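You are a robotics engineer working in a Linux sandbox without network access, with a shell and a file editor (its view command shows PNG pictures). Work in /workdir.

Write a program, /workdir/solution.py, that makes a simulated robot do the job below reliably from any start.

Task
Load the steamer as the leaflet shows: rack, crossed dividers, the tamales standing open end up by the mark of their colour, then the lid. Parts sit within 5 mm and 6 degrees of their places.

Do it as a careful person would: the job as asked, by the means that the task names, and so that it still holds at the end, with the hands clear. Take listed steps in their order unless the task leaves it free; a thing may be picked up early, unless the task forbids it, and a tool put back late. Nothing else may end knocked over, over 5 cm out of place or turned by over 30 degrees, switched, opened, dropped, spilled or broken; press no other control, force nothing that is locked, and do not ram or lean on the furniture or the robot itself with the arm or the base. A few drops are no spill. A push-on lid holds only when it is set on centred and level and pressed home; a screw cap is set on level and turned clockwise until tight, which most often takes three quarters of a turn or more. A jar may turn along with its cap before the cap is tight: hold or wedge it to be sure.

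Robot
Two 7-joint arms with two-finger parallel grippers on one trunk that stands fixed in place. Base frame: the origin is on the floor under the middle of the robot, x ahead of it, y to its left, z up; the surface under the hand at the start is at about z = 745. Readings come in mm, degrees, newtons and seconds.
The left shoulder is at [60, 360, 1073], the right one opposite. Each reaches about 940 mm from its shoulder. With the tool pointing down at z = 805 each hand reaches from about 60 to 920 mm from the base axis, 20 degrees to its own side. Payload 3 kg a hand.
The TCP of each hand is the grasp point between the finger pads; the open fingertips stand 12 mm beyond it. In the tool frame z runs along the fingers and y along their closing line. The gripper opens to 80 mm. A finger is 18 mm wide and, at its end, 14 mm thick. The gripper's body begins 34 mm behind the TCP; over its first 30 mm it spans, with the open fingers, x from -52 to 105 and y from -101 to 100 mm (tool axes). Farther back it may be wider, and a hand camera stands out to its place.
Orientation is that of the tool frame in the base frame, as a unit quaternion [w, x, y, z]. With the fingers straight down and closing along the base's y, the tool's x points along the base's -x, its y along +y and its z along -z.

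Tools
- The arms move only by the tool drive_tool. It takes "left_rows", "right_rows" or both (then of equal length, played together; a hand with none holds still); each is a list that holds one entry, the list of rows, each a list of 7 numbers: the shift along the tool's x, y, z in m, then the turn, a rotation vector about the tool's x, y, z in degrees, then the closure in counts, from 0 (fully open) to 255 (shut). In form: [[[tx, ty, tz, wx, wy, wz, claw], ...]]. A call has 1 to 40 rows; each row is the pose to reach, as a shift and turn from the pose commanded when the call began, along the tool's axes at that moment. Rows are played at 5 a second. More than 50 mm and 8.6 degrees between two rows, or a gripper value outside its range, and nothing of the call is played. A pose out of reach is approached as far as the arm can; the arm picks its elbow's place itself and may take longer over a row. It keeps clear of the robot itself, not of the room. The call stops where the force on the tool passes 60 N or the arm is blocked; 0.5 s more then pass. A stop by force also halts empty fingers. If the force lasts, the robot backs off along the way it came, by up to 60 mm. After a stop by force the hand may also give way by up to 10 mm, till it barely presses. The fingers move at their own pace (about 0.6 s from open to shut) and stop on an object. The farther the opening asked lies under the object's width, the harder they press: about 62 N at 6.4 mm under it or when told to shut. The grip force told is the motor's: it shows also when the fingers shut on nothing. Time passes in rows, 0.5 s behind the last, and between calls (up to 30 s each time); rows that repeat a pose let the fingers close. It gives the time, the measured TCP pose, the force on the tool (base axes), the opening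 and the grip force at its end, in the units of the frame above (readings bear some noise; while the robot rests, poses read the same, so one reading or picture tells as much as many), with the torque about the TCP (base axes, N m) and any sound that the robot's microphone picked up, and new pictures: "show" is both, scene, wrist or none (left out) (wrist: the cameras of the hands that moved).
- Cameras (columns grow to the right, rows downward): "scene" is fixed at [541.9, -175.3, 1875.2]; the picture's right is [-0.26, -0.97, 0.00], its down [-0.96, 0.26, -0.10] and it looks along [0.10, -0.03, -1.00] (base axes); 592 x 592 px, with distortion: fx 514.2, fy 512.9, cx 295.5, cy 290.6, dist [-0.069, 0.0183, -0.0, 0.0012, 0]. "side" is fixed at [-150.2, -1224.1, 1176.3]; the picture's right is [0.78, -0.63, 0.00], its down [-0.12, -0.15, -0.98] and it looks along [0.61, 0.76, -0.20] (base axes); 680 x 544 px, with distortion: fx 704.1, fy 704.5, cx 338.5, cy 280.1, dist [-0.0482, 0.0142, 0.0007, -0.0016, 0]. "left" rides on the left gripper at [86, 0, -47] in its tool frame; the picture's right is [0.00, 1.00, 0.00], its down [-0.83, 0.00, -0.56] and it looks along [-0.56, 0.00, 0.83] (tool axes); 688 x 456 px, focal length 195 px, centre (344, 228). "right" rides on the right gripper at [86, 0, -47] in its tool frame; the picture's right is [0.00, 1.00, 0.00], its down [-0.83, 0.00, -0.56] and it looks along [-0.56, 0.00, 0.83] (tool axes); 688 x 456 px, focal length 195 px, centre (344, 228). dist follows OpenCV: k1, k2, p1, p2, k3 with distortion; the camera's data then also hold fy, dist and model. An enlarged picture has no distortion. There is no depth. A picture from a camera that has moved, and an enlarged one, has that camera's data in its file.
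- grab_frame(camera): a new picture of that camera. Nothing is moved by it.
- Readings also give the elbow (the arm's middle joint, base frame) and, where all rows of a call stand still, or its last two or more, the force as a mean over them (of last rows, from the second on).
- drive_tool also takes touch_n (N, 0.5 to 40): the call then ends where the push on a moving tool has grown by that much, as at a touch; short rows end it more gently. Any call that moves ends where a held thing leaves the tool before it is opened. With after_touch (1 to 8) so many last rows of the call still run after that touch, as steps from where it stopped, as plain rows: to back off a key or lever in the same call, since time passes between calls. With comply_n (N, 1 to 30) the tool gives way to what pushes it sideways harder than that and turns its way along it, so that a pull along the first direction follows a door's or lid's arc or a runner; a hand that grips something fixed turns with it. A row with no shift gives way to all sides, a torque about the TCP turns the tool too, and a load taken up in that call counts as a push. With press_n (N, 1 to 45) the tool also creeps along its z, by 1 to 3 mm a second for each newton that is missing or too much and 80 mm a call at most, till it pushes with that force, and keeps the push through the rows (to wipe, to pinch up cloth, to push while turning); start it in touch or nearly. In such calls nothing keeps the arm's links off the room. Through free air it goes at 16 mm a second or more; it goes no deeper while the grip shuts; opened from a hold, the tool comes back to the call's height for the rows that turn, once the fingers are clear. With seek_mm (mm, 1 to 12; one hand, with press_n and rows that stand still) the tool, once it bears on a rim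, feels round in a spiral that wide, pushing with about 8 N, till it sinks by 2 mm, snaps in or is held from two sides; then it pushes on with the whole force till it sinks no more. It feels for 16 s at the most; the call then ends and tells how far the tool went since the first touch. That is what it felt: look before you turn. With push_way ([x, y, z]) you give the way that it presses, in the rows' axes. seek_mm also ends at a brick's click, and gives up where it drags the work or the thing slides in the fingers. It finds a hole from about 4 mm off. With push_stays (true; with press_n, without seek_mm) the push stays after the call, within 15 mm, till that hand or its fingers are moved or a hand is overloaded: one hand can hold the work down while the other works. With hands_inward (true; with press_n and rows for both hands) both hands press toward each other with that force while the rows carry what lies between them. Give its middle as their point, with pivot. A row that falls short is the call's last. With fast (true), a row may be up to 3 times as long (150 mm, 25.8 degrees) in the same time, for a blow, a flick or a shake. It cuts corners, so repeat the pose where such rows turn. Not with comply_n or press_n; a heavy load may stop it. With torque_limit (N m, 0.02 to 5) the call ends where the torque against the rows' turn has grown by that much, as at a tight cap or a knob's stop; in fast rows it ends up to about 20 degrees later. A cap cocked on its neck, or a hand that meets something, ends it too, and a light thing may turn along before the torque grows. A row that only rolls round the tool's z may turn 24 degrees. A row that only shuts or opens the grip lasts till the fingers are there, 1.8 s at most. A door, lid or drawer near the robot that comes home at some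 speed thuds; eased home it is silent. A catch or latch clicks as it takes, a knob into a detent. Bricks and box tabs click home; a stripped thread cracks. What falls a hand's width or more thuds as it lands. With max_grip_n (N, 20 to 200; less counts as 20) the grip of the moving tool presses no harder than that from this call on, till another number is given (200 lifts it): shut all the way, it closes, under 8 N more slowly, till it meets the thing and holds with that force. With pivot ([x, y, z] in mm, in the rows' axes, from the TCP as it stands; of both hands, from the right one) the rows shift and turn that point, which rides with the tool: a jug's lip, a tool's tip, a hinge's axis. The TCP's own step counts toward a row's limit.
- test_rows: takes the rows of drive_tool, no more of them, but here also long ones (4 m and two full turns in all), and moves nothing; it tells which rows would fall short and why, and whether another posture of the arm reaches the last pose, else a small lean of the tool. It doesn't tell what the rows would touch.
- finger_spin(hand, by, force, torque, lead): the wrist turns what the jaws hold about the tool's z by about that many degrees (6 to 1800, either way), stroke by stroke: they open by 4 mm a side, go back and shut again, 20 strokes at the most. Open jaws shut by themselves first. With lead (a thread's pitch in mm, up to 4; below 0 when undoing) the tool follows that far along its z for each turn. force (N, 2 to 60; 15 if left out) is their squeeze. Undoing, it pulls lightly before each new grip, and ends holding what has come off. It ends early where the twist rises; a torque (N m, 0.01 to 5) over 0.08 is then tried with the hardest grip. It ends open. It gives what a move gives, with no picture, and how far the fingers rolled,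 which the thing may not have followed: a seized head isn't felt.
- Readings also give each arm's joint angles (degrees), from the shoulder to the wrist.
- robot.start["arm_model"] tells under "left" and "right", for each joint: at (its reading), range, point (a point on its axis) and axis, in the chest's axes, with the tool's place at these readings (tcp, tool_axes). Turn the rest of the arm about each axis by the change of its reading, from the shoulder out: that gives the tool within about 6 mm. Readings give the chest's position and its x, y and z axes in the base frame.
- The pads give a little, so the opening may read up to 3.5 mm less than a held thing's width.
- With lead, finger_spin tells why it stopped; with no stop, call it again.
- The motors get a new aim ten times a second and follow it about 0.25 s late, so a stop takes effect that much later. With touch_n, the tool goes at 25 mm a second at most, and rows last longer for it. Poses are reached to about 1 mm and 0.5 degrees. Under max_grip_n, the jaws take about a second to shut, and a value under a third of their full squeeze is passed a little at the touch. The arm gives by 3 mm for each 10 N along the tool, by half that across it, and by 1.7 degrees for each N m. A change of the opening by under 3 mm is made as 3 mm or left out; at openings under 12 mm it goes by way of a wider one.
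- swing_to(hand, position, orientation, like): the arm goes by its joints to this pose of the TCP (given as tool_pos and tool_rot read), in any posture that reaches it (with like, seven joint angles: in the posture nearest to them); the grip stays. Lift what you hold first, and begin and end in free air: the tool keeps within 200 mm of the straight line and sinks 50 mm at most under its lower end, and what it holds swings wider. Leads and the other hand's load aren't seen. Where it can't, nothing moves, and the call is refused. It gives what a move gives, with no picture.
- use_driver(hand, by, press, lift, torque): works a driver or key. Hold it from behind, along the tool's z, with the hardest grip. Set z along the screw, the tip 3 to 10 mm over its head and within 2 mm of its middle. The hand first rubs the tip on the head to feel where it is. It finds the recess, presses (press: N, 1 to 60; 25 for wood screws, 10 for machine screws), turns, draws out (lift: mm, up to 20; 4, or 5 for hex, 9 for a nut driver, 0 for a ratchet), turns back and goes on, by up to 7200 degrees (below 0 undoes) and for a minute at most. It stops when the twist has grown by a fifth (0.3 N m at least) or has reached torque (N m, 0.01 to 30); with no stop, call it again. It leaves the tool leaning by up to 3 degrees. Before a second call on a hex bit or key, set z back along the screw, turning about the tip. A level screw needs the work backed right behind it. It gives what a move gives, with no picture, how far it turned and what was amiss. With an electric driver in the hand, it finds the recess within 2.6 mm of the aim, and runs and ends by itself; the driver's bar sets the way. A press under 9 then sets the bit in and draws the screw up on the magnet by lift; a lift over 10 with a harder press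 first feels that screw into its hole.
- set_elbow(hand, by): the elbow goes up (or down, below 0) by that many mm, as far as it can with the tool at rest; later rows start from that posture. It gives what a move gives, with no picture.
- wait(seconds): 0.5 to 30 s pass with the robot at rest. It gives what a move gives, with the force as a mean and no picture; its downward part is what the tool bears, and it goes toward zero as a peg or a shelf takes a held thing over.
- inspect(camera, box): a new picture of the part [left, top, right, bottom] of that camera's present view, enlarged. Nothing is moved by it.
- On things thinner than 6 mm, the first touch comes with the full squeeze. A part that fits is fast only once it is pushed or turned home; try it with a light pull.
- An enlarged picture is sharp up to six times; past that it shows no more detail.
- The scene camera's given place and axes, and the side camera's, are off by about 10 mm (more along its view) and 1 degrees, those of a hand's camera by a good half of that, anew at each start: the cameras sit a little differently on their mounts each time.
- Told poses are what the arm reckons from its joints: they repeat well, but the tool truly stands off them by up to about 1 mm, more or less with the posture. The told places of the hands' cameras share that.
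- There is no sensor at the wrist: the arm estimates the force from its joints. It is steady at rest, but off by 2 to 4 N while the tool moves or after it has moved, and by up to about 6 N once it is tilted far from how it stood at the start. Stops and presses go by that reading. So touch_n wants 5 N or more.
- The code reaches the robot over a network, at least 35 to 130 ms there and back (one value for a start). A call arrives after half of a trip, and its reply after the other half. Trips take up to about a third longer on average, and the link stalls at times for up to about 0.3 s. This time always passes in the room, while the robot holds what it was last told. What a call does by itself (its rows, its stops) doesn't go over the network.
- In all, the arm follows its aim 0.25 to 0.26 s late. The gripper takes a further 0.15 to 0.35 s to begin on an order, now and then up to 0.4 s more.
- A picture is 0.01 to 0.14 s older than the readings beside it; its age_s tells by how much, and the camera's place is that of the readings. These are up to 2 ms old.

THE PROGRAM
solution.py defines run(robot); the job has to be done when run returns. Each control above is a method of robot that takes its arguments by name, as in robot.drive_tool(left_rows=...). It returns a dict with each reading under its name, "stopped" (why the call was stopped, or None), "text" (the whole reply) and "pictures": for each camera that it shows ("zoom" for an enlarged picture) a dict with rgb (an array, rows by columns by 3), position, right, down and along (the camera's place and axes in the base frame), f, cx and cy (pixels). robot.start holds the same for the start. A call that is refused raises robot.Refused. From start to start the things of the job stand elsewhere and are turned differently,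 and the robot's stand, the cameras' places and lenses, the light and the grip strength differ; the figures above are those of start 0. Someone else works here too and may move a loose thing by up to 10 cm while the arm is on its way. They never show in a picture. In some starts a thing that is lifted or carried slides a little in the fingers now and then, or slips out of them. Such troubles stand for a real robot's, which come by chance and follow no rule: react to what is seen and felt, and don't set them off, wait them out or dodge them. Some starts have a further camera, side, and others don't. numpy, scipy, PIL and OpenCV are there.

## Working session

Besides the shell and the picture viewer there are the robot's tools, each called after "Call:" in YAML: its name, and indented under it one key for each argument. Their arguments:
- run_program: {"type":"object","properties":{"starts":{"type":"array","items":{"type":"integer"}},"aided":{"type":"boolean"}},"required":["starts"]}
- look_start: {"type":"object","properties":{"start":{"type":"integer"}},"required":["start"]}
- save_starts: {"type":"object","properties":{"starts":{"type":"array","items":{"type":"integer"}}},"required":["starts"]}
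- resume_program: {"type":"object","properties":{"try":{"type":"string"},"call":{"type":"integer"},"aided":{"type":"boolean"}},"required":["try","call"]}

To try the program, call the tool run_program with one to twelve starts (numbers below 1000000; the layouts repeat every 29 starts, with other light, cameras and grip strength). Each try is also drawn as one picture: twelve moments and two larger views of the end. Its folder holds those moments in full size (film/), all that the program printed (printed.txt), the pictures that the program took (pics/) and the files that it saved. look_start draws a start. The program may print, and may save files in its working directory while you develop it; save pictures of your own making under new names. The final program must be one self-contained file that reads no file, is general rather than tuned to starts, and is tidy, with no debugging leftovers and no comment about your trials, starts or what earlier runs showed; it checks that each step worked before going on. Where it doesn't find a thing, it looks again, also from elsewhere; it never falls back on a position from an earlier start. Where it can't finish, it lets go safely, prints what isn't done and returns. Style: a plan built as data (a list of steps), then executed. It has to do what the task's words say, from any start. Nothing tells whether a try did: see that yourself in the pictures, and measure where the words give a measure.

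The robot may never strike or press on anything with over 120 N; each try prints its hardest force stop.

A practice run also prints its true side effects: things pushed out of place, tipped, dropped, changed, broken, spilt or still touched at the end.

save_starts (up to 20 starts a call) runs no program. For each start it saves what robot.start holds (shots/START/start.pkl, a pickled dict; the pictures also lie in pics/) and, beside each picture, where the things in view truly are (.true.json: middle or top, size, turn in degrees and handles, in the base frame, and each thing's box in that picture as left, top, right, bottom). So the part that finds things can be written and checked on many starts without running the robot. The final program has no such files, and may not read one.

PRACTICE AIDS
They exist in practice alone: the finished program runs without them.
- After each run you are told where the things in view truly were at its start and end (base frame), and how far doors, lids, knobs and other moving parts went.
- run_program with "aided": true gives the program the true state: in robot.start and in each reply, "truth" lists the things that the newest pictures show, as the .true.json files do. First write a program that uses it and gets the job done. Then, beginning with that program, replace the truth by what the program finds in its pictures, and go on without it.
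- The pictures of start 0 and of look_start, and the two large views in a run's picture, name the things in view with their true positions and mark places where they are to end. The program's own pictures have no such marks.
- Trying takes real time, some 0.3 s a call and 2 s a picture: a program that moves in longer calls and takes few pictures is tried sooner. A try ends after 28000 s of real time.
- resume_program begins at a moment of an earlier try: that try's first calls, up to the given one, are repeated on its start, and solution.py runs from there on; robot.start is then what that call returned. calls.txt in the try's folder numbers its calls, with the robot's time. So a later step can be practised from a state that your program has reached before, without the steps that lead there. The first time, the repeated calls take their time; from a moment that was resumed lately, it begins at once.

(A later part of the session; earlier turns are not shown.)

```bash
cd /workdir && cat src/15_edges* src/20_things*
```

```text
# ---------------------------------------------------------------------------
# Edges, by which things are known in pictures. An edge is four vectors: a
# point, the way along it, the way inward, and how the inner side differs in
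# shade (lightness, red against green, yellow against blue). One with no way
# along it is a spot on a surface, with the shade that this surface has.
# ---------------------------------------------------------------------------

def shades_of(rgb):
    red, green, blue = np.moveaxis(np.log(rgb + 15), -1, 0)
    return np.stack([1.3 * np.log(rgb.mean(axis=-1) + 30), 2 * (red - green), red + green - 2 * blue], -1)


UNLIKE, LIGHTER, DARKER = (0, 0, 0), (1, 0, 0), (-1, 0, 0)


def edges_of(points, along, inward, shade=UNLIKE):
    return np.stack(np.broadcast_arrays(points, along, inward, unit(np.array(shade))), -2).reshape(-1, 4, 3)


def stretch(start, end, count):
    """Points on a straight line, short of its ends, and its direction."""
    return np.linspace(start, end, count + 2)[1:-1], np.subtract(end, start)


def circle(radius, z, angles):
    """Points on a level circle and its directions there."""
    return ring(radius, z, angles), ring(1, 0, np.add(angles, 90))


def border(corners, count, shade=UNLIKE):
    """The edges from corner to corner round the origin."""
    return np.concatenate([edges_of(*stretch(start, end, count), -np.add(start, end) * [1, 1, 0], shade)
                           for start, end in zip(corners, corners[1:])])


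def disc(radius, z, count, shade=UNLIKE):
    angles = np.arange(count) * 360 / count
    return edges_of(*circle(radius, z, angles), -ring(1, 0, angles), shade)


def tube(points, along, radius, eye, shade=UNLIKE):
    """Both outlines of a round rod."""
    aside = unit(np.cross(along, eye - points)) * np.reshape(radius, (-1, 1)) * [[[1]], [[-1]]]
    return edges_of(points + aside, along, -aside, shade)


def spots(points, shade):
    return np.stack(np.broadcast_arrays(points, 0, 0, shade), -2).reshape(-1, 4, 3)


def facing(edges, eye, outward=1):
    """Those edges on an upright round wall that face the eye."""
    points = edges[:, 0]
    return edges[outward * dot(unit(points * [1, 1, 0]), unit(eye - points)) > 0.2]


# ---------------------------------------------------------------------------
# The things. Their proportions are given here; their scale is measured.
# A thing's frame has its origin in the middle of its foot, with z upward.
# ---------------------------------------------------------------------------

FINGERTIP = 12.0
WORK_HEIGHT = 745.0

Grasp = namedtuple("Grasp", "hold width cost")  # hold: the tool's pose in the thing's frame
Seat = namedtuple("Seat", "x y z yaw")          # a place in the pot, turned about its axis


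class Thing:
    height = radius = 0.0
    solids = ()
    spins = np.arange(0, 360, 10)  # turns about its axis that leave it the same
    stretches = (np.eye(3),)       # ways in which it may be out of round
    slip = (8, 0, 6, 0, 10, 0)     # by what shifts and turns of the tool it may give in the fingers
    sway = (8, 8, 4, 3, 3, 3)      # and by what it may come to rest off the place where it is let go
    roughness = 0.4                # how far its true edges stray from those given here
    least_likeness = 0.25          # in pictures: below this it is not there,
    sure_likeness = 0.35           # above this it is
    falls = (0.0,)                 # heights over its place at which it may be let go
    fall_cost = 0.0                # for each mm
    pace = 7                       # mm a row at which it is lowered
    feelers = ((0, 0, 0),)         # shifts and turns with which it is tried, where it sticks
    tolerance = (5, 6)             # how far off its place it may sit, and by what angle

    def __init__(self, name, scale, pose=None):
        self.name, self.pose, self.scale = name, pose, scale
        self.in_pot = None         # its pose in the pot's frame, once it sits there
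        self.stretch = np.eye(3)

    def play(self):
        """By what shifts and turns it is sought round the pose at which it is expected."""
        return 10, 10, 0, 0, 0, 0

    def distance(self, points):
        own = apply(inv(self.pose), points) / self.scale
        return self.scale * np.min([solid(own) for solid in self.solids], axis=0)

    @property
    def extent(self):
        """No part of it is farther from its middle."""
        return self.scale * (self.radius + self.height / 2)

    @property
    def frame(self):
        """Its axes, at its middle."""
        return moved_to(self.pose, self.middle(self.pose))

    def middle(self, poses):
        return place_of(poses) + poses[..., :3, 2] * self.scale * self.height / 2

    def hull(self, margin=0.0):
        """Points round the thing's foot and top."""
        heights = [[-margin], [self.scale * self.height + margin]]
        rims = ring(self.scale * self.radius + margin, heights, range(0, 360, 30))
        return apply(self.pose, rims).reshape(-1, 3)

    def is_at(self, place):
        off = inv(place) @ self.pose
        angle = lean_of(off) if len(self.spins) > 2 else min(norm(turn_of(off @ turn(z=by))) for by in self.spins)
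        return norm(self.middle(self.pose) - self.middle(place)) < self.tolerance[0] and angle < self.tolerance[1]

    def is_under(self, pose):
        return norm((place_of(pose) - place_of(self.pose))[:2]) < self.scale * self.radius

    def from_above(self, depth, tilt, x=0.0):
        """The hold whose pads cover the top of the thing to this depth."""
        pinch = tool_pose((x, 0, self.scale * self.height - depth / 2), 0, tilt)
        return pinch @ shift(z=depth / 2 * np.cos(np.radians(tilt)) - FINGERTIP)


class Hand(Thing):
    """The robot's own hand, in the tool's frame. Its edges are those of the black pads."""
    radius = 170.0

    def __init__(self, pose, width):
        super().__init__("hand", 1.0, pose)
        self.half = width / 2
        self.solids = [box((-24, 24), (-103, 103), (-130, -34))]
        for side in (np.array([1, 1]), np.array([-1, -1])):
            self.solids += [box((-10, 10), sorted(side * np.add(ys, self.half)), zs)
                            for ys, zs in (((0, 15), (-8, 12)), ((3, 26), (-34, -8)))]

    def hull(self, margin=0.0):
        return apply(self.pose, grid((-1, 1), (-1, 1), (-1, 1)) * np.add((9, self.half + 14, 12), margin))

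    def edges(self, eye):
        front, back, root, tip, x = self.half + 1, self.half + 9.3, -7.2, 7.75, 9.0
        pad = np.concatenate([
            edges_of(*stretch((x, back, root), (x, back, tip - 1), 12), (0, -1, 0), DARKER),
            edges_of(*stretch((x, back - 0.6, root), (-x, back - 0.6, root), 12), (0, -1, 0), DARKER),
            edges_of(*stretch((x, front, tip), (x, back - 1, tip), 8), (0, 0, -1), DARKER),
            edges_of(*stretch((-x, front, root), (-x, back - 1, root), 8), (1, 0, 0), DARKER)])
        return np.concatenate([pad, pad * [1, -1, 1]])


class Pot(Thing):
    """Its handles lie along x."""
    height, radius = 150.0, 85.5
    solids = (cylinder(85.5, (0, 150), bore=82),
              box((82, 118), (-29, 29), (0, 116)), box((-118, -82), (-29, 29), (0, 116)))
    marks = {"green": -45, "red": 45, "pink": 135, "yellow": 225}
    mark_shades = {"green": (0, -1, 0.5), "red": (0, 1, 0.3), "pink": (0.2, 1, -0.2), "yellow": (0.2, 0.2, 1)}
    sway = (10, 10, 0, 0, 0, 6)
    shelf = 29.5                   # the height of the rack's plate in it
    seats = {"rack": Seat(0, 0, 3.5, 0), "lower divider": Seat(0, 0, shelf, 90),
             "upper divider": Seat(0, 0, shelf, 0), "lid": Seat(0, 0, 143, 0)}

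    def play(self):
        return 10, 10, 0, 0, 0, 6

    def edges(self, eye):
        rim = tube(*circle(84.55, 150.25, range(0, 360, 8)), 2.33, eye, LIGHTER)
        rim[norm(rim[:, 0, :2], axis=1) > 84.55, 3] = UNLIKE
        parts = [rim]
        for colour, middle in self.marks.items():
            ends, span = middle + np.array([-20.1, 20.1]), middle + np.linspace(-14, 14, 5)
            for radius, foot, outward in ((81.9, 131, -1), (85.5, 125.2, 1)):
                sides = ring(radius, np.linspace(foot + 2, 142, 5)[:, None], ends)
                mark = [edges_of(sides, UP, ring(1, 0, ends + [90, -90]), self.mark_shades[colour]),
                        edges_of(*circle(radius, foot, span), UP, self.mark_shades[colour])]
                parts.append(facing(np.concatenate(mark), eye, outward))
        return np.concatenate(parts)

    def place(self, seat):
        x, y, z, yaw = seat
        return self.pose @ turn(z=yaw) @ shift(*self.scale * np.array([x, y, z]))


class Rack(Thing):
    height, radius = 52.0, 75.0
    solids = (cylinder(75, (0, 26)), cylinder(7.5, (0, 52)))
    sway = (8, 8, 4, 3, 3, 0)
    falls, fall_cost = np.arange(54, 92, 1.5), 1.0  # the hand is wider than the pot

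    def edges(self, eye):
        return np.concatenate([disc(75.15, 27.5, 48), tube(*stretch(30 * UP, 52 * UP, 6), 7.3, eye, DARKER)])

    def grasps(self, pose):
        return [Grasp(self.from_above(9, tilt), 14 * self.scale, 0) for tilt in range(0, 42, 3)]


class Divider(Thing):
    """It stands along x."""
    height, radius = 93.0, 81.0
    solids = (box((-81, 81), (-1.2, 1.2), (0, 93)),)
    spins, slip = (0, 180), (20, 0, 16, 0, 10, 0)
    least_likeness, sure_likeness = 0.15, 0.27
    falls, fall_cost = (1.0, 3.0, 5.0, 8.0, 12.0, 16.0, 22.0), 0.2
    pace, feelers = 3, ((0, 0, 0), (0, 1, 0), (0, -1, 0), (0, 0, 0.8), (0, 0, -0.8), (1.2, 0, 0), (-1.2, 0, 0))

    def play(self):
        return 6, 4, 0, 3, 0, 2

    def edges(self, eye):
        lines = [((81, 0, 93), (8, 0, 93), 9), ((81, 0, 0), (81, 0, 93), 9)]
        half = np.concatenate([stretch(*line)[0] for line in lines])
        along = np.repeat([stretch(*line)[1] for line in lines], 9, axis=0)
        return np.concatenate([tube(half * [side, 1, 1], along, 1.1, eye) for side in (-1, 1)]
                              + [edges_of(*stretch((-81, 0, 0), (81, 0, 0), 16), UP)])

    def grasps(self, pose):
        return [Grasp(self.from_above(13, tilt, x), 2.0, abs(x) / 12)
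                for tilt in sorted(range(-20, 35, 5), key=abs) for x in (-13, 13, -26, 26, -40, 40, -54, 54)]


class Lid(Thing):
    height, radius = 42.0, 88.0
    solids = (cylinder(88, (0, 14)), cylinder(55, (0, 24)), cylinder(16, (0, 42)))
    sway, falls = (8, 8, 4, 3, 3, 0), (-1.0,)

    def edges(self, eye):
        return np.concatenate([disc(88.2, 11.1, 36), disc(77.6, 11.7, 24),
                               facing(disc(15.25, 42.6, 30, DARKER), eye * [1, 1, 0], -1)])

    def grasps(self, pose):
        return [Grasp(self.from_above(13, tilt), 30 * self.scale, 0) for tilt in range(0, 36, 4)]


class Tamal(Thing):
    height, radius = 103.0, 16.5
    solids = (cylinder(16.5, (0, 78)), cylinder(14, (0, 91)), cylinder(12.5, (0, 103)))
    shades = {"green": (0, -0.28, 0.84), "red": (0, 1.05, 1.03), "pink": (0, 0.69, 0.47), "yellow": (0, 0.29, 1.21)}
    stretches = [(turn(z=angle) @ np.diag([1.11, 0.92, 1, 1]) @ turn(z=-angle))[:3, :3]
                 for angle in range(0, 180, 30)]
    sway, tolerance = (0, 0, 0, 16, 16, 0), (8, 8)
    roughness, least_likeness, sure_likeness = 0.9, 0.17, 0.27
    falls, fall_cost = (2.0, 3.5, 5.0, 7.0, 9.5, 12.0, 14.0, 17.0), 0.5

    def __init__(self, colour, scale):
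        super().__init__(colour + " tamal", scale)
        self.colour = colour

    @property
    def fallen(self):
        return lean_of(self.pose) > 12

    def play(self):
        return super().play() if lean_of(self.pose) < 4 else (6, 6, 6, 14, 14, 0)

    def edges(self, eye):
        eye = eye @ inv(self.stretch)
        shade, front = self.shades[self.colour], heading(eye)
        heights, radii = np.array([(16, 15.6), (26, 16.3), (36, 16.3), (56, 16.3), (63, 16.4),
                                   (70, 16.2), (77, 15.8), (84, 15.0)]).T
        flanks = tube(np.outer(heights, UP), UP, radii, eye)
        string = tube(*circle(16, 48.5, front + np.linspace(-65, 65, 6)), 1.2, eye, (1, 0, -0.3))
        near = front + np.linspace(-60, 60, 5)
        far = near + 180
        mouth = edges_of(*circle(11.5, 97, near), ring(1, 1, far), DARKER)
        parts = [flanks, string, mouth, spots(ring(16, [[30], [58], [68]], near[1:4]), shade)]
        if unit(eye - 97 * UP)[2] > 0.5:  # the filling shows
            parts += [edges_of(*circle(7.5, 93.5, far), ring(1, 0, near), LIGHTER), spots(ring(3, 94, far[::2]), shade)]
        if self.fallen:  # its foot shows
            parts.append(edges_of(*circle(12.5, 1, near if eye[2] > 0 else far), 50 * UP - ring(12, 0, near)))
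        edges = np.concatenate(parts)
        edges[:, :3] = edges[:, :3] @ self.stretch
        return edges

    def grasps(self, pose):
        if lean_of(pose) < 12:
            return [Grasp(self.from_above(10, tilt), 26 * self.scale, 0)
                    for tilt in sorted(range(-25, 40, 5), key=abs)]
        return [Grasp(tool_pose((0, 0, z * self.scale), 0, side * tilt) @ shift(z=-3),
                      32 * self.scale, 0) for z, tilt, side in grid((46, 58), range(40, 130, 8), (-1, 1))]


class Table(Thing):
    """The table with the furniture round it. Its frame lies over it, as high as the board."""
    radius = 450.0
    top = ((-273, 400), (-435, 435), (-800, -10))
    solids = (box((-276, 600), (459, 1200), (-800, 1200)),    # fridge
              box((-90, 600), (-1200, -436), (-800, 175)),    # counter
              box((108, 400), (170, 440), (-10, 140)),        # tub
              box((140, 400), (-260, 260), (-10, 100)),       # leaflet
              box((190, 400), (-260, 260), (-10, 400)),
              box((105, 400), (-433, -180), (-10, 60)))       # cloth

    def hull(self, margin=0.0):
        return apply(self.pose, grid((-280, 110), (-450, 450), (0, margin)))

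    def edges(self, eye):
        (front, _), (right, left), (_, z) = self.top
        corners = [(0, right, z), (front, right, z), (front, 0, z), (front, left, z), (100, left, z)]
        return border(corners, 15, (0, 1, 1))


class Bench(Thing):
    """The board with all that stands on it. Its frame lies between the dividers' stands, x ahead."""
    radius = 400.0
    board = ((-220.8, 88.5), (-366.5, 364), (-9.5, 0))
    cups = grid((-197, -130), (-311, -244, -177, 177, 244, 311), (0,))
    slots = {"lower divider": 132.7, "upper divider": -132.7}
    stands = grid((-55, 55), list(slots.values()), (0,))

    def __init__(self, table, scale):
        super().__init__("board", scale, table.pose)
        self.table, self.things = table, []

    def hull(self, margin=0.0):
        return self.table.hull(margin)

    def edges(self, eye):
        return border(grid(*self.board[:2], [0])[[0, 1, 3, 2, 0]], 24)

    def named(self, name):
        return [thing for thing in self.things if thing.name == name]

    @property
    def pot(self):
        return self.named("pot")[0]

    def follow_pot(self):
        for thing in self.things:
            if thing.in_pot is not None:
                thing.pose = self.pot.pose @ thing.in_pot

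    def at(self, x, y, z=0.0):
        return self.pose @ shift(*self.scale * np.array([x, y, z]))

    def level(self, height):
        return self.pose[2, 3] + self.scale * height

    def ground(self, places):
        """The points on the board, the table or the rack in the pot right under these places."""
        own = apply(inv(self.pose), places) * [1, 1, 0]
        own[..., 2] = np.where(box(*self.board)(own / self.scale) > 0, Table.top[2][1], 0)
        for rack in self.named("rack"):
            over = norm((places - place_of(rack.pose))[..., :2], axis=-1) < rack.scale * rack.radius
            own[..., 2] = np.where(over & (rack.in_pot is not None), self.scale * Pot.shelf, own[..., 2])
        return apply(self.pose, own)

    def distance(self, points, near, without=(), flat=True):
        """How far points are from all solids (flat: board and table too); exact up to `near`."""
        own = apply(inv(self.pose), points)
        found = self.table.distance(points)
        if flat:
            found = np.minimum(found, box(*Table.top)(apply(inv(self.table.pose), points)))
        low = own[:, 2] < 35 + near
        on_board = own[low] / self.scale
        cup, stand = cylinder(23, (0, 22)), box((-12, 12), (-10, 10), (0, 32))
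        fixtures = [cup(on_board - at) for at in self.cups]
        fixtures += [stand(on_board - at) for at in self.stands]
        fixtures += [box(*self.board)(on_board)] if flat else []
        found[low] = np.minimum(found[low], self.scale * np.min(fixtures, axis=0))
        for thing in self.things:
            if thing not in without:
                close = norm(points - thing.middle(thing.pose), axis=-1) < thing.extent + near
                found[close] = np.minimum(found[close], thing.distance(points[close]))
        return found
```

```bash
cd /workdir && cat src/30_planner*
```

```text
# ---------------------------------------------------------------------------
# Choosing arms, grasps and ways. "Room" is a distance from an obstacle or a
# joint's limit, in units of the least that is safe: 1 or more will do.
# ---------------------------------------------------------------------------

SHOULDERS = {"left": np.array([60.0, 360.0, 1073.0]), "right": np.array([60.0, -360.0, 1073.0])}
MIRROR = {"left": -1, "right": 1}  # the way in which an arm's joints count
UPPER_ARM, FOREARM, FOREARM_KINK, WRIST_OFFSET, HAND_LENGTH = 326.6, 392.8, 12.1, 88.0, 207.0
ROLL_MIDDLE, ROLL_RANGE = -45.0, 164.0
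AMPLE_ROOM = 5.0
APPROACH_PLAY, RELEASE_PLAY = 14.0, 4.0  # how much wider than the thing the fingers open

Posture = namedtuple("Posture", "room roll balls")
Move = namedtuple("Move", "cost side grasp pick")


def hand_balls(opening):
    """Balls that cover the hand: x, y, z in the tool's frame, radius and safe distance."""
    def balls(xs, ys, z, radius=0, safe=3):
        return grid(xs, ys, [z], [radius], [safe])

    parts = []
    for z, thickness, count in ((12, 14.5, 6), (3, 14.5, 2), (-6, 14.5, 2), (-12, 18.3, 2),
                                (-18, 22, 2), (-24, 26, 2)):
        across = opening / 2 + np.linspace(0, thickness, count)
        parts.append(balls(np.linspace(-9, 9, count + 1), np.r_[across, -across], z, safe=1.3))
    for z, half, count in ((-34, 19, 27), (-45, 24, 27), (-70, 29, 9), (-100, 31, 3)):
        parts.append(balls((-half, half), np.linspace(-103, 103, count), z))
    parts += [balls([0], np.linspace(-103, 103, 11), -34), balls((-9, 9), (-103, 103), -34),
              balls((-40, -46, -52), np.linspace(-20, 20, 6), -47), balls([-52], (-20, 0, 20), -84),
              balls([93], [0], -65.5, 20, 4), balls((45, 65), [0], -80, 16, 4),
              balls([0], [0], -130, 48, 6), balls([0], [0], -185, 50, 6),
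              balls([0], [0], -240, 52, 6)]
    return np.concatenate(parts)


def posture(side, tools):
    """How the arm stands, elbow up, at each of the tool's poses."""
    shoulder, along = SHOULDERS[side], tools[:, :3, 2]
    back = place_of(tools) - HAND_LENGTH * along
    forearm = unit(unit(back - shoulder) - 0.3 * UP)
    for _ in range(4):
        out = unit(forearm - along * dot(forearm, along)[:, None])
        wrist = back - WRIST_OFFSET * out
        span, line = norm(wrist - shoulder, axis=-1), unit(wrist - shoulder)
        over = unit(UP - line * line[:, 2:])
        cosine = (FOREARM ** 2 + span ** 2 - UPPER_ARM ** 2) / (2 * FOREARM * span)
        dip = np.arccos(np.clip(cosine, -1, 1))[:, None] + np.radians(FOREARM_KINK)
        forearm = line * np.cos(dip) - over * np.sin(dip)
    hinge, x_axis = np.cross(out, along), tools[:, :3, 0]
    twist = np.degrees(np.arccos(np.clip(dot(hinge, np.cross(over, line)), -1, 1)))
    bend = np.degrees(np.arccos(np.clip(dot(forearm, along), -1, 1)))
    roll = wrapped(heading([-dot(out, x_axis), MIRROR[side] * dot(hinge, x_axis)]), ROLL_MIDDLE)
    room = np.min([(UPPER_ARM + FOREARM - span) / 8, (span - 230) / 20, (120 - twist) / 15,
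                   (bend - 9) / 4, (ROLL_RANGE - abs(roll - ROLL_MIDDLE)) / 7], axis=0)
    bulge = MIRROR[side] * hinge
    links = ((wrist, 56), (wrist + 80 * bulge, 50), (wrist + 70 * bulge - 100 * forearm, 42),
             (wrist - 200 * forearm, 62), (wrist - 300 * forearm, 66))
    balls = np.stack([np.c_[at, np.tile([radius, 10], (len(at), 1))] for at, radius in links], 1)
    return Posture(room, roll, balls)


def room_at(bench, side, tools, opening, without=()):
    """The room of arm and hand at each of the tool's poses."""
    room, _, arm = posture(side, tools)
    hand = hand_balls(opening)
    reached = np.flatnonzero(room > 0.5)
    for first in range(0, len(reached), 200):
        some = reached[first:first + 200]
        balls = np.concatenate([np.tile(hand, (len(some), 1, 1)), arm[some]], axis=1)
        balls[:, :len(hand), :3] = (hand[:, :3] @ tools[some, :3, :3].transpose(0, 2, 1)
                                    + place_of(tools[some])[:, None])
        points, radius, safe = np.split(balls.reshape(-1, 5), [3, 4], axis=1)
        free = bench.distance(points, (radius + AMPLE_ROOM * safe)[:, 0], without)[:, None] - radius
        room[some] = np.minimum(room[some], (free / safe).reshape(len(some), -1).min(axis=1))
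    return np.minimum(room, AMPLE_ROOM)


def best_holds(bench, side, thing, poses, hold, opening, clear_level, least_room=1.0):
    """For each pose of the thing: the cost and the tool's pose of the best way to hold it so.

    The arm also has to reach the height at which the thing's foot is at clear_level.
    """
    spins = np.array([turn(z=angle) for angle in thing.spins])
    tools = (poses[:, None] @ spins @ hold).reshape(-1, 4, 4)
    lifted = tools.copy()
    lifted[:, 2, 3] += np.repeat(np.maximum(clear_level - poses[:, 2, 3], 0), len(spins))
    handy = (abs(tools[:, 2, 1]) < 0.3) & (lean_of(tools) > 120)
    room = np.where(handy, posture(side, lifted).room, 0)
    fit = room >= least_room
    room[fit] = np.minimum(room[fit], room_at(bench, side, tools[fit], opening, [thing]))
    costs = ((180 - lean_of(tools)) / 30) ** 2 + 20 * tools[:, 2, 1] ** 2
    costs = np.where(room >= least_room, costs + 6 / np.maximum(room, least_room) ** 2, np.inf)
    best = costs.reshape(len(poses), -1).argmin(axis=1) + len(spins) * np.arange(len(poses))
    return costs[best], tools[best]


def best_release(bench, side, thing, targets, grasp, least_room=1.0):
    """The cost, the target and the tool's pose of the best way to set a held thing down."""
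    options = [(cost + thing.fall_cost * fall, pose, raised(pose, fall))
               for pose, cost, falls in targets for fall in falls]
    extra, poses, released = map(np.array, zip(*options))
    costs, tools = best_holds(bench, side, thing, released, grasp.hold,
                              grasp.width + RELEASE_PLAY, bench.level(Pot.height + 10), least_room)
    best = np.argmin(costs + extra)
    return costs[best] + extra[best], poses[best], tools[best]


def best_moves(bench, thing, poses, targets):
    """For each pose of the thing, the best move from there to one of the targets."""
    moves = [Move(np.inf, None, None, None)] * len(poses)
    for side in SHOULDERS if targets and len(poses) else ():
        for grasp in thing.grasps(poses[0]):
            costs, picks = best_holds(bench, side, thing, np.array(poses), grasp.hold,
                                      grasp.width + APPROACH_PLAY, bench.level(Tamal.height + 10))
            if any(costs + grasp.cost < [move.cost for move in moves]):
                onward = best_release(bench, side, thing, targets, grasp)[0]
                moves = [Move(cost, side, grasp, pick) if cost < move.cost else move
                         for move, cost, pick in zip(moves, costs + grasp.cost + onward, picks)]
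    return moves


def free_spots(bench, tamal, lying):
    """Poses in which a tamal may be set down on the bare board."""
    spots = [bench.at(x, y) for x, y in grid(range(-195, 30, 27), range(-300, 301, 20))]
    length = tamal.scale * tamal.height
    if lying:
        flat = shift(z=tamal.scale * tamal.radius) @ turn(y=90) @ shift(z=-length / 2)
        spots = [spot @ turn(z=yaw) @ flat for spot in spots[::3] for yaw in range(0, 360, 20)]
    axes = np.array([apply(spot, np.outer(np.linspace(0, length, 6), UP)) for spot in spots])
    axes[..., 2] = bench.level(24)
    free = bench.distance(axes.reshape(-1, 3), 60, [tamal], flat=False).reshape(len(spots), -1)
    return [spot for spot, least in zip(spots, free.min(axis=1)) if least > 30]


def stages(bench, thing, place):
    """Lists of targets: the thing's place, then spots from which a new grasp reaches the list before."""
    targets = [(place, 0.0, thing.falls)]
    yield targets
    for lying in (False, True) if isinstance(thing, Tamal) else ():
        spots = free_spots(bench, thing, lying)
        onward = best_moves(bench, thing, spots, targets)
        targets = [(spot, then.cost, (1.0, 2.5)) for spot, then in zip(spots, onward) if then.cost < np.inf]
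        yield targets


def next_move(bench, things, place):
    """Which of the things gets to the place with the fewest grasps, and by what first move."""
    for lists in zip(*(stages(bench, thing, place) for thing in things)):
        moves = [best_moves(bench, thing, [thing.pose], targets)[0] for thing, targets in zip(things, lists)]
        best = np.argmin([move.cost for move in moves])
        if moves[best].cost < np.inf:
            return things[best], moves[best]
    raise Setback("no grasp brings the %s to its place" % things[0].name)


def next_release(bench, arm, place):
    """The target for a held thing, and its pose when it is let go; at worst it goes back."""
    for targets in chain(stages(bench, arm.held, place), [[(arm.origin, 0.0, (1.0,))]]):
        if targets:
            cost, target, tool = best_release(bench, arm.side, arm.held, targets, arm.grasp, 0.55)
            if cost < np.inf:
                return target, tool @ inv(arm.grasp.hold)
    raise Setback("the %s cannot be set down" % arm.held.name)


def loading_spot(bench):
    """Where the pot is within reach and lets the hand get at the dividers beside it."""
    pot, start = bench.pot, bench.pot.pose
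    options = []
    for x, y in grid((-135, -150, -165), (-30, -15, 0, 15, 30)):
        goal = place_of(bench.at(x, y))
        way = np.linspace(place_of(start), goal, 6)[1:] + [0, 0, 60]
        if bench.distance(way, 130, [pot], flat=False).min() > 98 * pot.scale:
            pot.pose = moved_to(start, goal)
            cost = sum(best_moves(bench, part, [part.pose], [(pot.place(pot.seats[name]), 0.0, part.falls)])[0].cost
                       for name in bench.slots for part in bench.named(name) if part.in_pot is None)
            options.append((cost + (-135 - x) / 12 + (y / 20) ** 2, pot.pose))
    pot.pose = start
    return min(options, key=lambda option: option[0], default=(np.inf, start))[1]


def best_slide(bench, goal):
    """The arm, and its pose on the pot's rim, that draws or pushes the pot straight to a goal."""
    pot = bench.pot
    way = place_of(goal) - place_of(pot.pose)
    rim = shift(83.75 * pot.scale) @ turn(z=90)
    tools = np.array([shift(*place_of(pot.pose)) @ turn(z=heading(way) + behind) @ rim
                      @ turn(z=flip) @ pot.from_above(18, tilt)
                      for behind, tilt, flip in grid((0, 180), (0, 15), (0, 180))])
    options = []
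    for side in SHOULDERS:
        room = np.min([room_at(bench, side, by @ tools, 24, [pot])
                       for by in (shift(), shift(*way), shift(z=60))], axis=0)
        options += [(min(free, 3) - index / 8, side, tool)
                    for index, (free, tool) in enumerate(zip(room, tools)) if free >= 1]
    if not options:
        raise Setback("no hand gets at the pot's rim")
    return max(options, key=lambda option: option[0])[1:]


def between(side, start, goal, shares):
    """The tool's poses on a straight way, turning the way round that the wrist allows."""
    ends = []
    for pose, roll in zip((start, goal), posture(side, np.array([start, goal])).roll):
        swing = unit(np.cross(-UP, pose[:3, 2])) * (180 - lean_of(pose))
        yaw = heading(-(turn(*-swing) @ pose)[:3, 0])
        yaw = wrapped(yaw, heading(place_of(pose) - SHOULDERS[side]) - MIRROR[side] * roll)
        ends.append(np.r_[place_of(pose), swing, yaw])
    mixed = ends[0] + np.outer(shares, ends[1] - ends[0])
    return np.array([shift(*m[:3]) @ turn(*m[3:6]) @ tool_pose((0, 0, 0), m[6]) for m in mixed])


def way_up(side, pose, level):
    """Poses that lead straight up to a level, but last toward the shoulder if reach ends."""
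    top = raised(pose, max(level - pose[2, 3], 0))
    inward = unit((SHOULDERS[side] - place_of(top)) * [1, 1, 0])
    tops = np.array([shift(*inward * by) @ top for by in range(0, 61, 6)])
    first = np.argmax(posture(side, tops).room >= 0.9)
    if first == 0:
        return [top]
    return [raised(pose, max(level - 65 - pose[2, 3], 0)), tops[first]]


def way_across(bench, side, start, goal, opening, without):
    """Poses that lead from start to goal, drawn toward the open front where room is short."""
    front = place_of(bench.at(-290, 170 if side == "left" else -100, 300))
    ways = []
    for share in (0, 0.15, 0.3, 0.5, 0.75, 1):
        corners = [start] + [shift(*share * (front - place_of(pose))) @ pose
                             for pose in (start, goal) if share] + [goal]
        poses = np.concatenate([between(side, a, b, np.linspace(0, 1, 20))
                                for a, b in zip(corners, corners[1:])])
        room = room_at(bench, side, poses, opening, without)
        if room.min() >= min(room[0], room[-1], 2.5) - 0.2:
            return corners[1:]
        ways.append((room.min(), corners[1:]))
    room, way = max(ways, key=lambda option: option[0])
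    if room < 0.5:
        raise Setback("the arm has no free way")
    return way
```

```bash
cd /workdir && cat src/50_view* src/60_eyes*
```

```text
# ---------------------------------------------------------------------------
# Pictures, and how the things' edges are fitted to them
# ---------------------------------------------------------------------------

class View:
    """A picture in shades, with the pose of its camera and the hands that may hide things."""

    def __init__(self, camera, picture, hands=()):
        self.camera, self.hands = camera, hands
        self.told = shift(*picture["position"])
        axes = np.transpose([picture["right"], picture["down"], picture["along"]])
        self.told[:3, :3] = Rotation.from_matrix(axes).as_matrix()
        self.focal = np.array([picture["f"], picture.get("fy", picture["f"])])
        self.centre = np.array([picture["cx"], picture["cy"]]) - 0.5
        self.shades = shades_of(np.asarray(picture["rgb"], np.float32))
        self.size = np.array(self.shades.shape[1::-1])
        self.slopes = {}

    @property
    def pose(self):
        return self.told @ self.camera.pose

    @pose.setter
    def pose(self, pose):
        self.told = pose @ inv(self.camera.pose)

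    def project(self, points, pose=None):
        own = apply(inv(self.pose if pose is None else pose), points)
        return own[..., :2] / np.maximum(own[..., 2:], 5) * self.focal + self.centre

    def sample(self, image, pixels):
        """The image's values at the pixels, interpolated; zero outside it."""
        count = pixels[..., 0].size
        rows = np.resize(pixels.astype(np.float32), (count // 1024 + 1, 1024, 2))
        values = cv2.remap(image, rows, None, cv2.INTER_LINEAR)
        return values.reshape(-1, 3)[:count].reshape(*pixels.shape[:-1], 3)

    def visible_edges(self, thing, others=()):
        """The thing's edges that lie in the picture and that nothing hides."""
        eye = place_of(self.pose)
        edges = thing.edges(apply(inv(thing.pose), eye) / thing.scale)
        points = apply(thing.pose, thing.scale * edges[:, 0])
        shown = np.all(abs(self.project(points) - self.size / 2) < self.size / 2 - 3, axis=1)
        ways, lengths = unit(eye - points), norm(eye - points, axis=1) - 30
        for other in [*others, *self.hands]:
            toward = other.middle(other.pose) - points
            close = np.flatnonzero(shown & (norm(np.cross(toward, ways), axis=1) < other.extent))
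            if len(close) and other is not thing:
                depths = dot(toward, ways)[close, None] + np.arange(-other.extent, other.extent, 3)
                rays = points[close, None] + ways[close, None] * np.clip(depths, 4, lengths[close, None])[..., None]
                shown[close] = other.distance(rays.reshape(-1, 3)).reshape(len(close), -1).min(axis=1) > 0.5
        return edges[shown]

    def trace(self, edges, poses, scale):
        """Where edges lie in the picture at each pose, and their inward directions there."""
        own = inv(self.pose) @ poses
        points, along, inward = (edges[:, part] @ own[..., :3, :3].swapaxes(-1, -2) for part in range(3))
        points = scale * points + own[..., None, :3, 3]
        flat = points[..., :2] / np.maximum(points[..., 2:], 5)
        along, inward = (way[..., :2] - flat * way[..., 2:] for way in (along, inward))
        normals = unit(along)[..., ::-1] * [1, -1]
        return flat * self.focal + self.centre, normals * np.sign(dot(normals, inward))[..., None]

    def steps(self, pixels, normals, shades, blur):
        """How strong, and how clear (-1 to 1), the expected steps in shade are at the pixels."""
        blur = 2 ** (max(round(2 * np.log2(blur)), 0) / 2)
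        if blur not in self.slopes:
            smooth = cv2.GaussianBlur(self.shades, (0, 0), blur)
            self.slopes[blur] = smooth, np.gradient(smooth * np.float32(2.5 * blur), axis=(1, 0))
        smooth, slopes = self.slopes[blur]
        right, down = (self.sample(slope, pixels) for slope in slopes)
        normals = normals.astype(np.float32)
        across = right * normals[..., :1] + down * normals[..., 1:]
        along = right * normals[..., 1:] - down * normals[..., :1]
        size, stray = np.sqrt(dot(across, across)), np.sqrt(dot(along, along))
        strength = np.where(shades.any(axis=-1), dot(across, shades), size - stray)
        clear = strength / (size + stray + 0.15)
        spot = ~normals.reshape(-1, len(shades), 2).any(axis=(0, 2))
        if spot.any():
            off = (self.sample(smooth, pixels[..., spot, :]) - self.camera.cast - shades[spot]) * (0, 2.5, 2)
            clear[..., spot] = np.maximum(1 - dot(off, off), 0) - 0.3
        return strength, clear

    def pixels_per_mm(self, thing):
        depths = apply(inv(self.pose), thing.hull())[:, 2]
        return self.focal[0] / max(np.percentile(depths, 30), 60)


class Camera:
    def __init__(self, robot, name, arms):
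        self.robot, self.name, self.arms = robot, name, arms
        self.pose = np.eye(4)  # where it truly is, seen from where it is said to be
        self.cast = np.zeros(3)  # the shade in which it shows grey things
        self.whole = View(self, robot.start["pictures"][name])
        self.mount = inv(self.carrier()) @ self.whole.told

    def carrier(self):
        return self.arms[self.name].pose if self.name in self.arms else np.eye(4)

    def look_at(self, points):
        """A picture, enlarged as far as it still holds the points."""
        size = self.whole.size
        pixels = np.clip(self.whole.project(points, self.carrier() @ self.mount @ self.pose), 0, size)
        half = np.clip(np.max(np.ptp(pixels, axis=0) / size), 1 / 6, 0.98) * size / 2
        middle = np.clip((pixels.min(axis=0) + pixels.max(axis=0)) / 2, half, size - half)
        corners = np.r_[middle - half, middle + half].astype(int).tolist()
        picture = self.robot.inspect(camera=self.name, box=corners)["pictures"]["zoom"]
        return View(self, picture, [Hand(arm.pose, arm.width) for arm in self.arms.values()])

    def look(self, *things, margin=15):
        return self.look_at(np.concatenate([thing.hull(margin) for thing in things]))


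def nudges(offsets):
    """The poses for rows of three shifts and three turns."""
    poses = np.tile(np.eye(4), (len(offsets), 1, 1))
    poses[:, :3, :3] = Rotation.from_rotvec(offsets[:, 3:], degrees=True).as_matrix()
    poses[:, :3, 3] = offsets[:, :3]
    return poses


def likeness(thing, sights, poses, blur):
    """How clearly the thing's edges show at each pose, -1 to 1, with a blur in mm."""
    total = np.zeros(len(poses))
    for _, view, edges in sights:
        if isinstance(thing, Tamal):  # its edges were drawn for the side that faces the camera
            eye = view.pose[:, 3]
            spins = heading((inv(poses) @ eye).T) - heading(inv(thing.pose) @ eye)
            poses = poses @ nudges(np.outer(spins, (0, 0, 0, 0, 0, 1)))
        for first in range(0, len(poses), 1000) if len(edges) else ():
            traced = view.trace(edges, poses[first:first + 1000], thing.scale)
            _, clear = view.steps(*traced, edges[:, 3], max(blur, thing.roughness) * view.pixels_per_mm(thing))
            total[first:first + 1000] += clear.sum(axis=1)
    return total / (sum(len(edges) for _, _, edges in sights) + 5)


def search(thing, views, frame, reach, step, others=()):
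    """The likeness and pose of the best match within reach (three shifts and turns of a frame)."""
    sights = [(thing, view, view.visible_edges(thing, others)) for view in views]
    steps = step * np.repeat([1, np.degrees(1.5 / thing.extent)], 3)
    offsets = steps * grid(*(np.arange(-count, count + 1) for count in np.round(reach / steps)))
    around = grid(*((-1, 0, 1) if free else (0,) for free in reach))
    for finer in (1, 2, 4):
        poses = frame @ nudges(offsets) @ inv(frame) @ thing.pose
        scores = likeness(thing, sights, poses, 0.6 * step / finer)
        best = np.argsort(0.015 * norm(offsets / np.maximum(reach, 1), axis=1) - scores)[:12]
        offsets = (offsets[best, None] + around * steps / finer / 2).reshape(-1, 6)
    return scores[best[0]], poses[best[0]]


def snap(thing, view, edges, within):
    """The pixels at which edges truly show, near where they should; their normals and weights."""
    pixels, normals = view.trace(edges, thing.pose, thing.scale)
    within = max(max(within, 2.5 * thing.roughness) * view.pixels_per_mm(thing), 2)
    offsets = np.linspace(-within, within, 21)
    strength, clear = view.steps(pixels + offsets[:, None, None] * normals, normals, edges[:, 3], within / 4)
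    before, here, after = strength[:-2], strength[1:-1], strength[2:]
    peaks = (here > before) & (here >= after)
    merit = peaks * np.maximum(clear[1:-1] - 0.25, 0) * (1 - 0.5 * (offsets[1:-1, None] / within) ** 2)
    best = np.argmax(merit * np.sqrt(abs(here)), axis=0), np.arange(len(edges))
    crest = np.maximum(strength - 0.7 * here[best], 0) * (abs(np.arange(-1, 20)[:, None] - best[0]) < 7)
    found = offsets @ crest / np.maximum(crest.sum(axis=0), 1e-9)
    return pixels + found[:, None] * normals, normals * merit[best][:, None] / (within / 8)


class Freedom:
    """How far the pose of a thing, camera or view may be off: three shifts and turns of a frame."""

    def __init__(self, owner, spread, frame=None):
        self.owner, self.spread, self.expected = owner, spread, owner.pose
        self.frame = owner.pose if frame is None else frame

    def offset(self):
        nudge = inv(self.frame) @ self.owner.pose @ inv(self.expected) @ self.frame
        return np.r_[place_of(nudge), turn_of(nudge)]

    def move(self, nudge):
        self.owner.pose = self.frame @ nudge @ inv(self.frame) @ self.expected


def fit(sights, freedoms, scaled=(), passes=(3.0, 1.5, 1.0)):
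    """Adjust poses, and the common scale of some things, until edges lie where they show."""
    scale = scaled[0].scale if scaled else 1
    spreads = np.r_[np.ravel([freedom.spread for freedom in freedoms]), 0.03 * bool(scaled)]
    loose = spreads > 0
    values = np.r_[np.ravel([freedom.offset() for freedom in freedoms]), 0][loose] / spreads[loose]

    def misses(values, found):
        offsets = spreads.copy()
        offsets[loose] *= values
        for freedom, nudge in zip(freedoms, nudges(offsets[:-1].reshape(-1, 6))):
            freedom.move(nudge)
        for thing in scaled:
            thing.scale = scale + offsets[-1]
        off = np.concatenate([dot(view.project(apply(thing.pose, thing.scale * edges[:, 0])) - pixels, weights)
                              for (thing, view, edges), (pixels, weights) in zip(sights, found)])
        return np.r_[np.sign(off) * np.sqrt(np.log1p(off ** 2)) / 2, values]

    for within in passes if sights else ():
        found = [snap(*sight, within) for sight in sights]
        values += least_squares(lambda step: misses(values + step, found), 0 * values, max_nfev=20, ftol=1e-4).x
        misses(values, found)


# ---------------------------------------------------------------------------
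# Finding and measuring the things
# ---------------------------------------------------------------------------

def first(entry):
    return entry[0]


class Eyes:
    def __init__(self, robot, arms):
        self.arms = arms
        self.cameras = {name: Camera(robot, name, arms) for name in ("scene", *arms)}
        self.bench = self.overview = None
        self.pads = []  # sights of the finger pads, which tie the hands' cameras to the hands

    def sights(self, things, views):
        found = [(thing, view, view.visible_edges(thing, self.bench.things))
                 for thing in things for view in views]
        return [sight for sight in found if len(sight[2])]

    def look(self, arm, *things, margin=20):
        return [self.cameras[arm.side].look(*things, margin=margin)]

    def look_across(self, *things, margin=20):
        """Pictures by the hands that are parked."""
        return [self.cameras[side].look(*things, margin=margin)
                for side, arm in self.arms.items() if arm.parked]

    def look_down(self):
        halves = [grid((-280, 110), ys, (0, 100)) for ys in ((-20, 460), (-460, 20))]
        return [self.cameras["scene"].look_at(apply(self.bench.pose, half)) for half in halves]

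    # -- The table, the board and the cameras' true poses

    def find_table(self):
        """Find the table roughly, from above, anywhere within the arms' reach."""
        self.overview = self.cameras["scene"].look_at(grid((480, 1020), (-800, 550), [WORK_HEIGHT]))
        table = Table("table", 1.0, shift(800, -100, WORK_HEIGHT + 10))
        score, table.pose = search(table, [self.overview], table.pose, (160, 330, 0, 0, 0, 14), 10)
        if score < table.least_likeness:
            raise Setback("the table does not show")
        self.bench, self.pads = Bench(table, 1.05), []

    def find_board(self, views):
        """Find the table in a hand's pictures, and then the board, well within its edges."""
        bench, table = self.bench, self.bench.table
        _, table.pose = search(table, views, table.pose, (60, 60, 18, 0, 0, 3), 6)
        self.fit_table(views)
        self.align(self.overview, table, (60, 60, 30, 0, 0, 3), 6)
        found = []
        for scale in np.arange(0.93, 1.13, 0.015):
            board = Bench(table, scale)
            score, pose = search(board, [*views, self.overview], table.pose, (16, 24, 8, 0, 0, 1), 4)
            corners = apply(inv(table.pose) @ pose, scale * grid(*board.board[:2], [-100]))
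            found.append((score * (box(*table.top)(corners).max() < -12), scale, pose))
        _, bench.scale, bench.pose = max(found, key=first)

    def fit_table(self, views):
        table = self.bench.table
        fit(self.sights([table], views), [Freedom(table, (8, 8, 5, 0, 0, 1))], passes=(10, 6))

    def align(self, view, thing, reach, step):
        """Shift a camera so that it shows the thing where that is known to be."""
        score, pose = search(thing, [view], thing.pose, reach, step)
        if score < thing.least_likeness:
            raise Setback("the %s does not show" % thing.name)
        view.camera.pose = inv(view.told) @ thing.pose @ inv(pose) @ view.pose

    def find_pads(self, arm):
        view, = self.look(arm, Hand(arm.pose, arm.width), margin=14)
        hand = min(view.hands, key=lambda one: gap(one.pose, arm.pose))
        self.align(view, hand, (22, 22, 22, 0, 0, 0), 2)
        self.pads.append((hand, view, hand.edges(None)))

    def calibrate(self, views, passes):
        """Fit the cameras, the board, its scale and the things on it to all pictures at once."""
        things = [self.bench, *self.bench.things]
        freedoms = [Freedom(camera, (6, 6, 12, 0.7, 0.7, 0.7)) for camera in self.cameras.values()]
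        freedoms += [Freedom(thing, (5, 5, 5, 0, 0, 2)) for thing in things]
        fit(self.pads + self.sights(things, views), freedoms, things, passes)

    def balance(self, views):
        """Take each camera's colour cast from the pot's bare rim."""
        pot = self.bench.pot
        rim = apply(pot.pose, pot.scale * ring(84.5, 151, range(0, 360, 5)))
        for camera in self.cameras.values():
            shades = np.concatenate([view.sample(view.shades, view.project(rim))
                                     for view in views if view.camera is camera])
            camera.cast = np.median(shades[shades[:, 0] > 0], axis=0) - (0, 0.02, 0.09)

    def find_all(self, views):
        bench = self.bench
        self.add([Pot("pot", bench.scale), Rack("rack", bench.scale), Lid("lid", bench.scale)], views)
        self.calibrate(views, (4, 2, 1.2))
        self.fit_table(views)
        self.balance(views)
        self.add([Divider(name, bench.scale) for name in bench.slots], views)
        self.add([Tamal(colour, bench.scale) for colour in 3 * list(Pot.marks)], views)

    def add(self, things, views):
        for thing in things:
            self.find(thing, views)
            self.bench.things.append(thing)

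    def find_again(self, views):
        """Bring the poses of all loose things up to date."""
        held = [arm.held for arm in self.arms.values()]
        for thing in self.bench.things:
            if thing.in_pot is None and thing not in held:
                if self.match(thing, views, thing.play()) < thing.sure_likeness:
                    self.find(thing, views)
                else:
                    self.measure(thing, views)

    # -- Things that may be anywhere

    def find(self, thing, views):
        """Look for a thing all over the table."""
        bench = self.bench
        if isinstance(thing, Divider):
            stand = bench.at(0, bench.slots[thing.name])
            guesses = [stand @ shift(along) for along in (0, -14, 14, -28, 28)]
        else:
            guesses = self.guesses(thing, views, [shift()], 4, 4)
        if isinstance(thing, Pot):
            guesses = [guess @ turn(z=yaw) for guess in guesses[:1] for yaw in range(0, 360, 12)]
        if thing.name in Pot.seats:
            guesses.append(bench.pot.place(Pot.seats[thing.name]))
        score = self.best_of(thing, views, guesses)
        if isinstance(thing, Tamal) and score < thing.sure_likeness:
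            leans = [shift(z=15 * np.sin(np.radians(lean))) @ turn(z=yaw) @ turn(y=lean)
                     for yaw, lean in grid(range(0, 360, 20), (20, 38, 55, 72, 90))]
            self.best_of(thing, views, [thing.pose, *self.guesses(thing, views, leans, 11, 8)])
            score = self.match(thing, views, thing.play())
        if score < thing.least_likeness:
            raise Setback("the %s does not show" % thing.name)
        self.measure(thing, views)

    def guesses(self, thing, views, turns, step, count):
        """The likeliest poses of a thing that rests somewhere, turned in one of these ways."""
        bench = self.bench
        places = bench.ground(apply(bench.pose, grid(range(-275, 110, step), range(-440, 440, step), [0])))
        poses = (nudges(np.c_[places, 0 * places])[:, None] @ np.array(turns)).reshape(-1, 4, 4)
        for other in bench.things:
            poses = poses[(other.distance(thing.middle(poses)) > 10) | (other is thing) | (not isinstance(thing, Tamal))]
        thing.pose = shift(*places.mean(axis=0))
        for every in (7, 1):  # sift by a few edges first
            sights = [(thing, view, thing.edges(place_of(view.pose) - place_of(thing.pose))[index % every::every])
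                      for index, view in enumerate(views)]
            poses = poses[np.argsort(-likeness(thing, sights, poses, 1.3 + 0.3 * step))[:len(poses) // 12]]
        guesses = []
        while len(poses) and len(guesses) < count:
            guesses.append(poses[0])
            middles = thing.middle(poses)
            poses = poses[(gap(poses, poses[0]) > 20) | (norm(middles - middles[0], axis=1) > 20)]
        return guesses

    def best_of(self, thing, views, guesses):
        found = []
        for thing.pose in guesses:
            found.append(search(thing, self.near(thing, views), thing.frame, thing.play(), 4, self.bench.things))
        _, thing.pose = max(found, key=first)
        return self.match(thing, views, thing.play())

    # -- Things whose poses are roughly known

    def near(self, thing, views):
        return [view for view in views if view.pixels_per_mm(thing) > 0.45]

    def match(self, thing, views, reach, frame=None):
        """Move a thing to where it matches the pictures best, within reach; tell its likeness."""
        frame = thing.frame if frame is None else frame
        found = [(*search(thing, self.near(thing, views), frame, reach, 2.5, self.bench.things), thing.stretch)
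                 for thing.stretch in thing.stretches]
        score, thing.pose, thing.stretch = max(found, key=first)
        return score

    def locate(self, thing, views, reach=None, frame=None):
        """Make sure that a thing shows near its expected pose; tell how far that may be off."""
        reach = thing.play() if reach is None else reach
        freedom = Freedom(thing, np.divide(reach, 4) + (0.5, 0.5, 0.5, 0.2, 0.2, 0.2),
                          thing.frame if frame is None else frame)
        if self.match(thing, views, reach, frame) < thing.least_likeness:
            thing.pose = freedom.expected
            raise Setback("the %s is not where it should be" % thing.name)
        return freedom

    def measure(self, thing, views, reach=None, frame=None):
        freedom = self.locate(thing, views, reach, frame)
        fit(self.sights([thing], views), [freedom])
        self.bench.follow_pot()

    def confirm(self, thing, views):
        """Measure a thing in a series of pictures, making sure that the last still shows it."""
        self.measure(thing, views)
        if likeness(thing, self.sights([thing], views[-1:]), thing.pose[None], 0.6)[0] < 0.7 * thing.least_likeness:
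            raise Setback("the %s has moved" % thing.name)

    def measure_held(self, arm, *around):
        """See how the held thing sits in the fingers, and where the things round it are."""
        thing = arm.held
        own, across = self.look(arm, thing, *around), self.look_across(thing, *around)
        freedoms = [self.locate(thing, own + across, thing.slip, arm.pose)]
        freedoms += [self.locate(other, own + across) for other in around]
        freedoms += [Freedom(view, (1.5, 1.5, 0, 0, 0, 0.1)) for view in across]
        fit(self.sights([thing, *around], own + across), freedoms)
        arm.grasp = arm.grasp._replace(hold=inv(thing.pose) @ arm.pose)
        self.bench.follow_pot()
```

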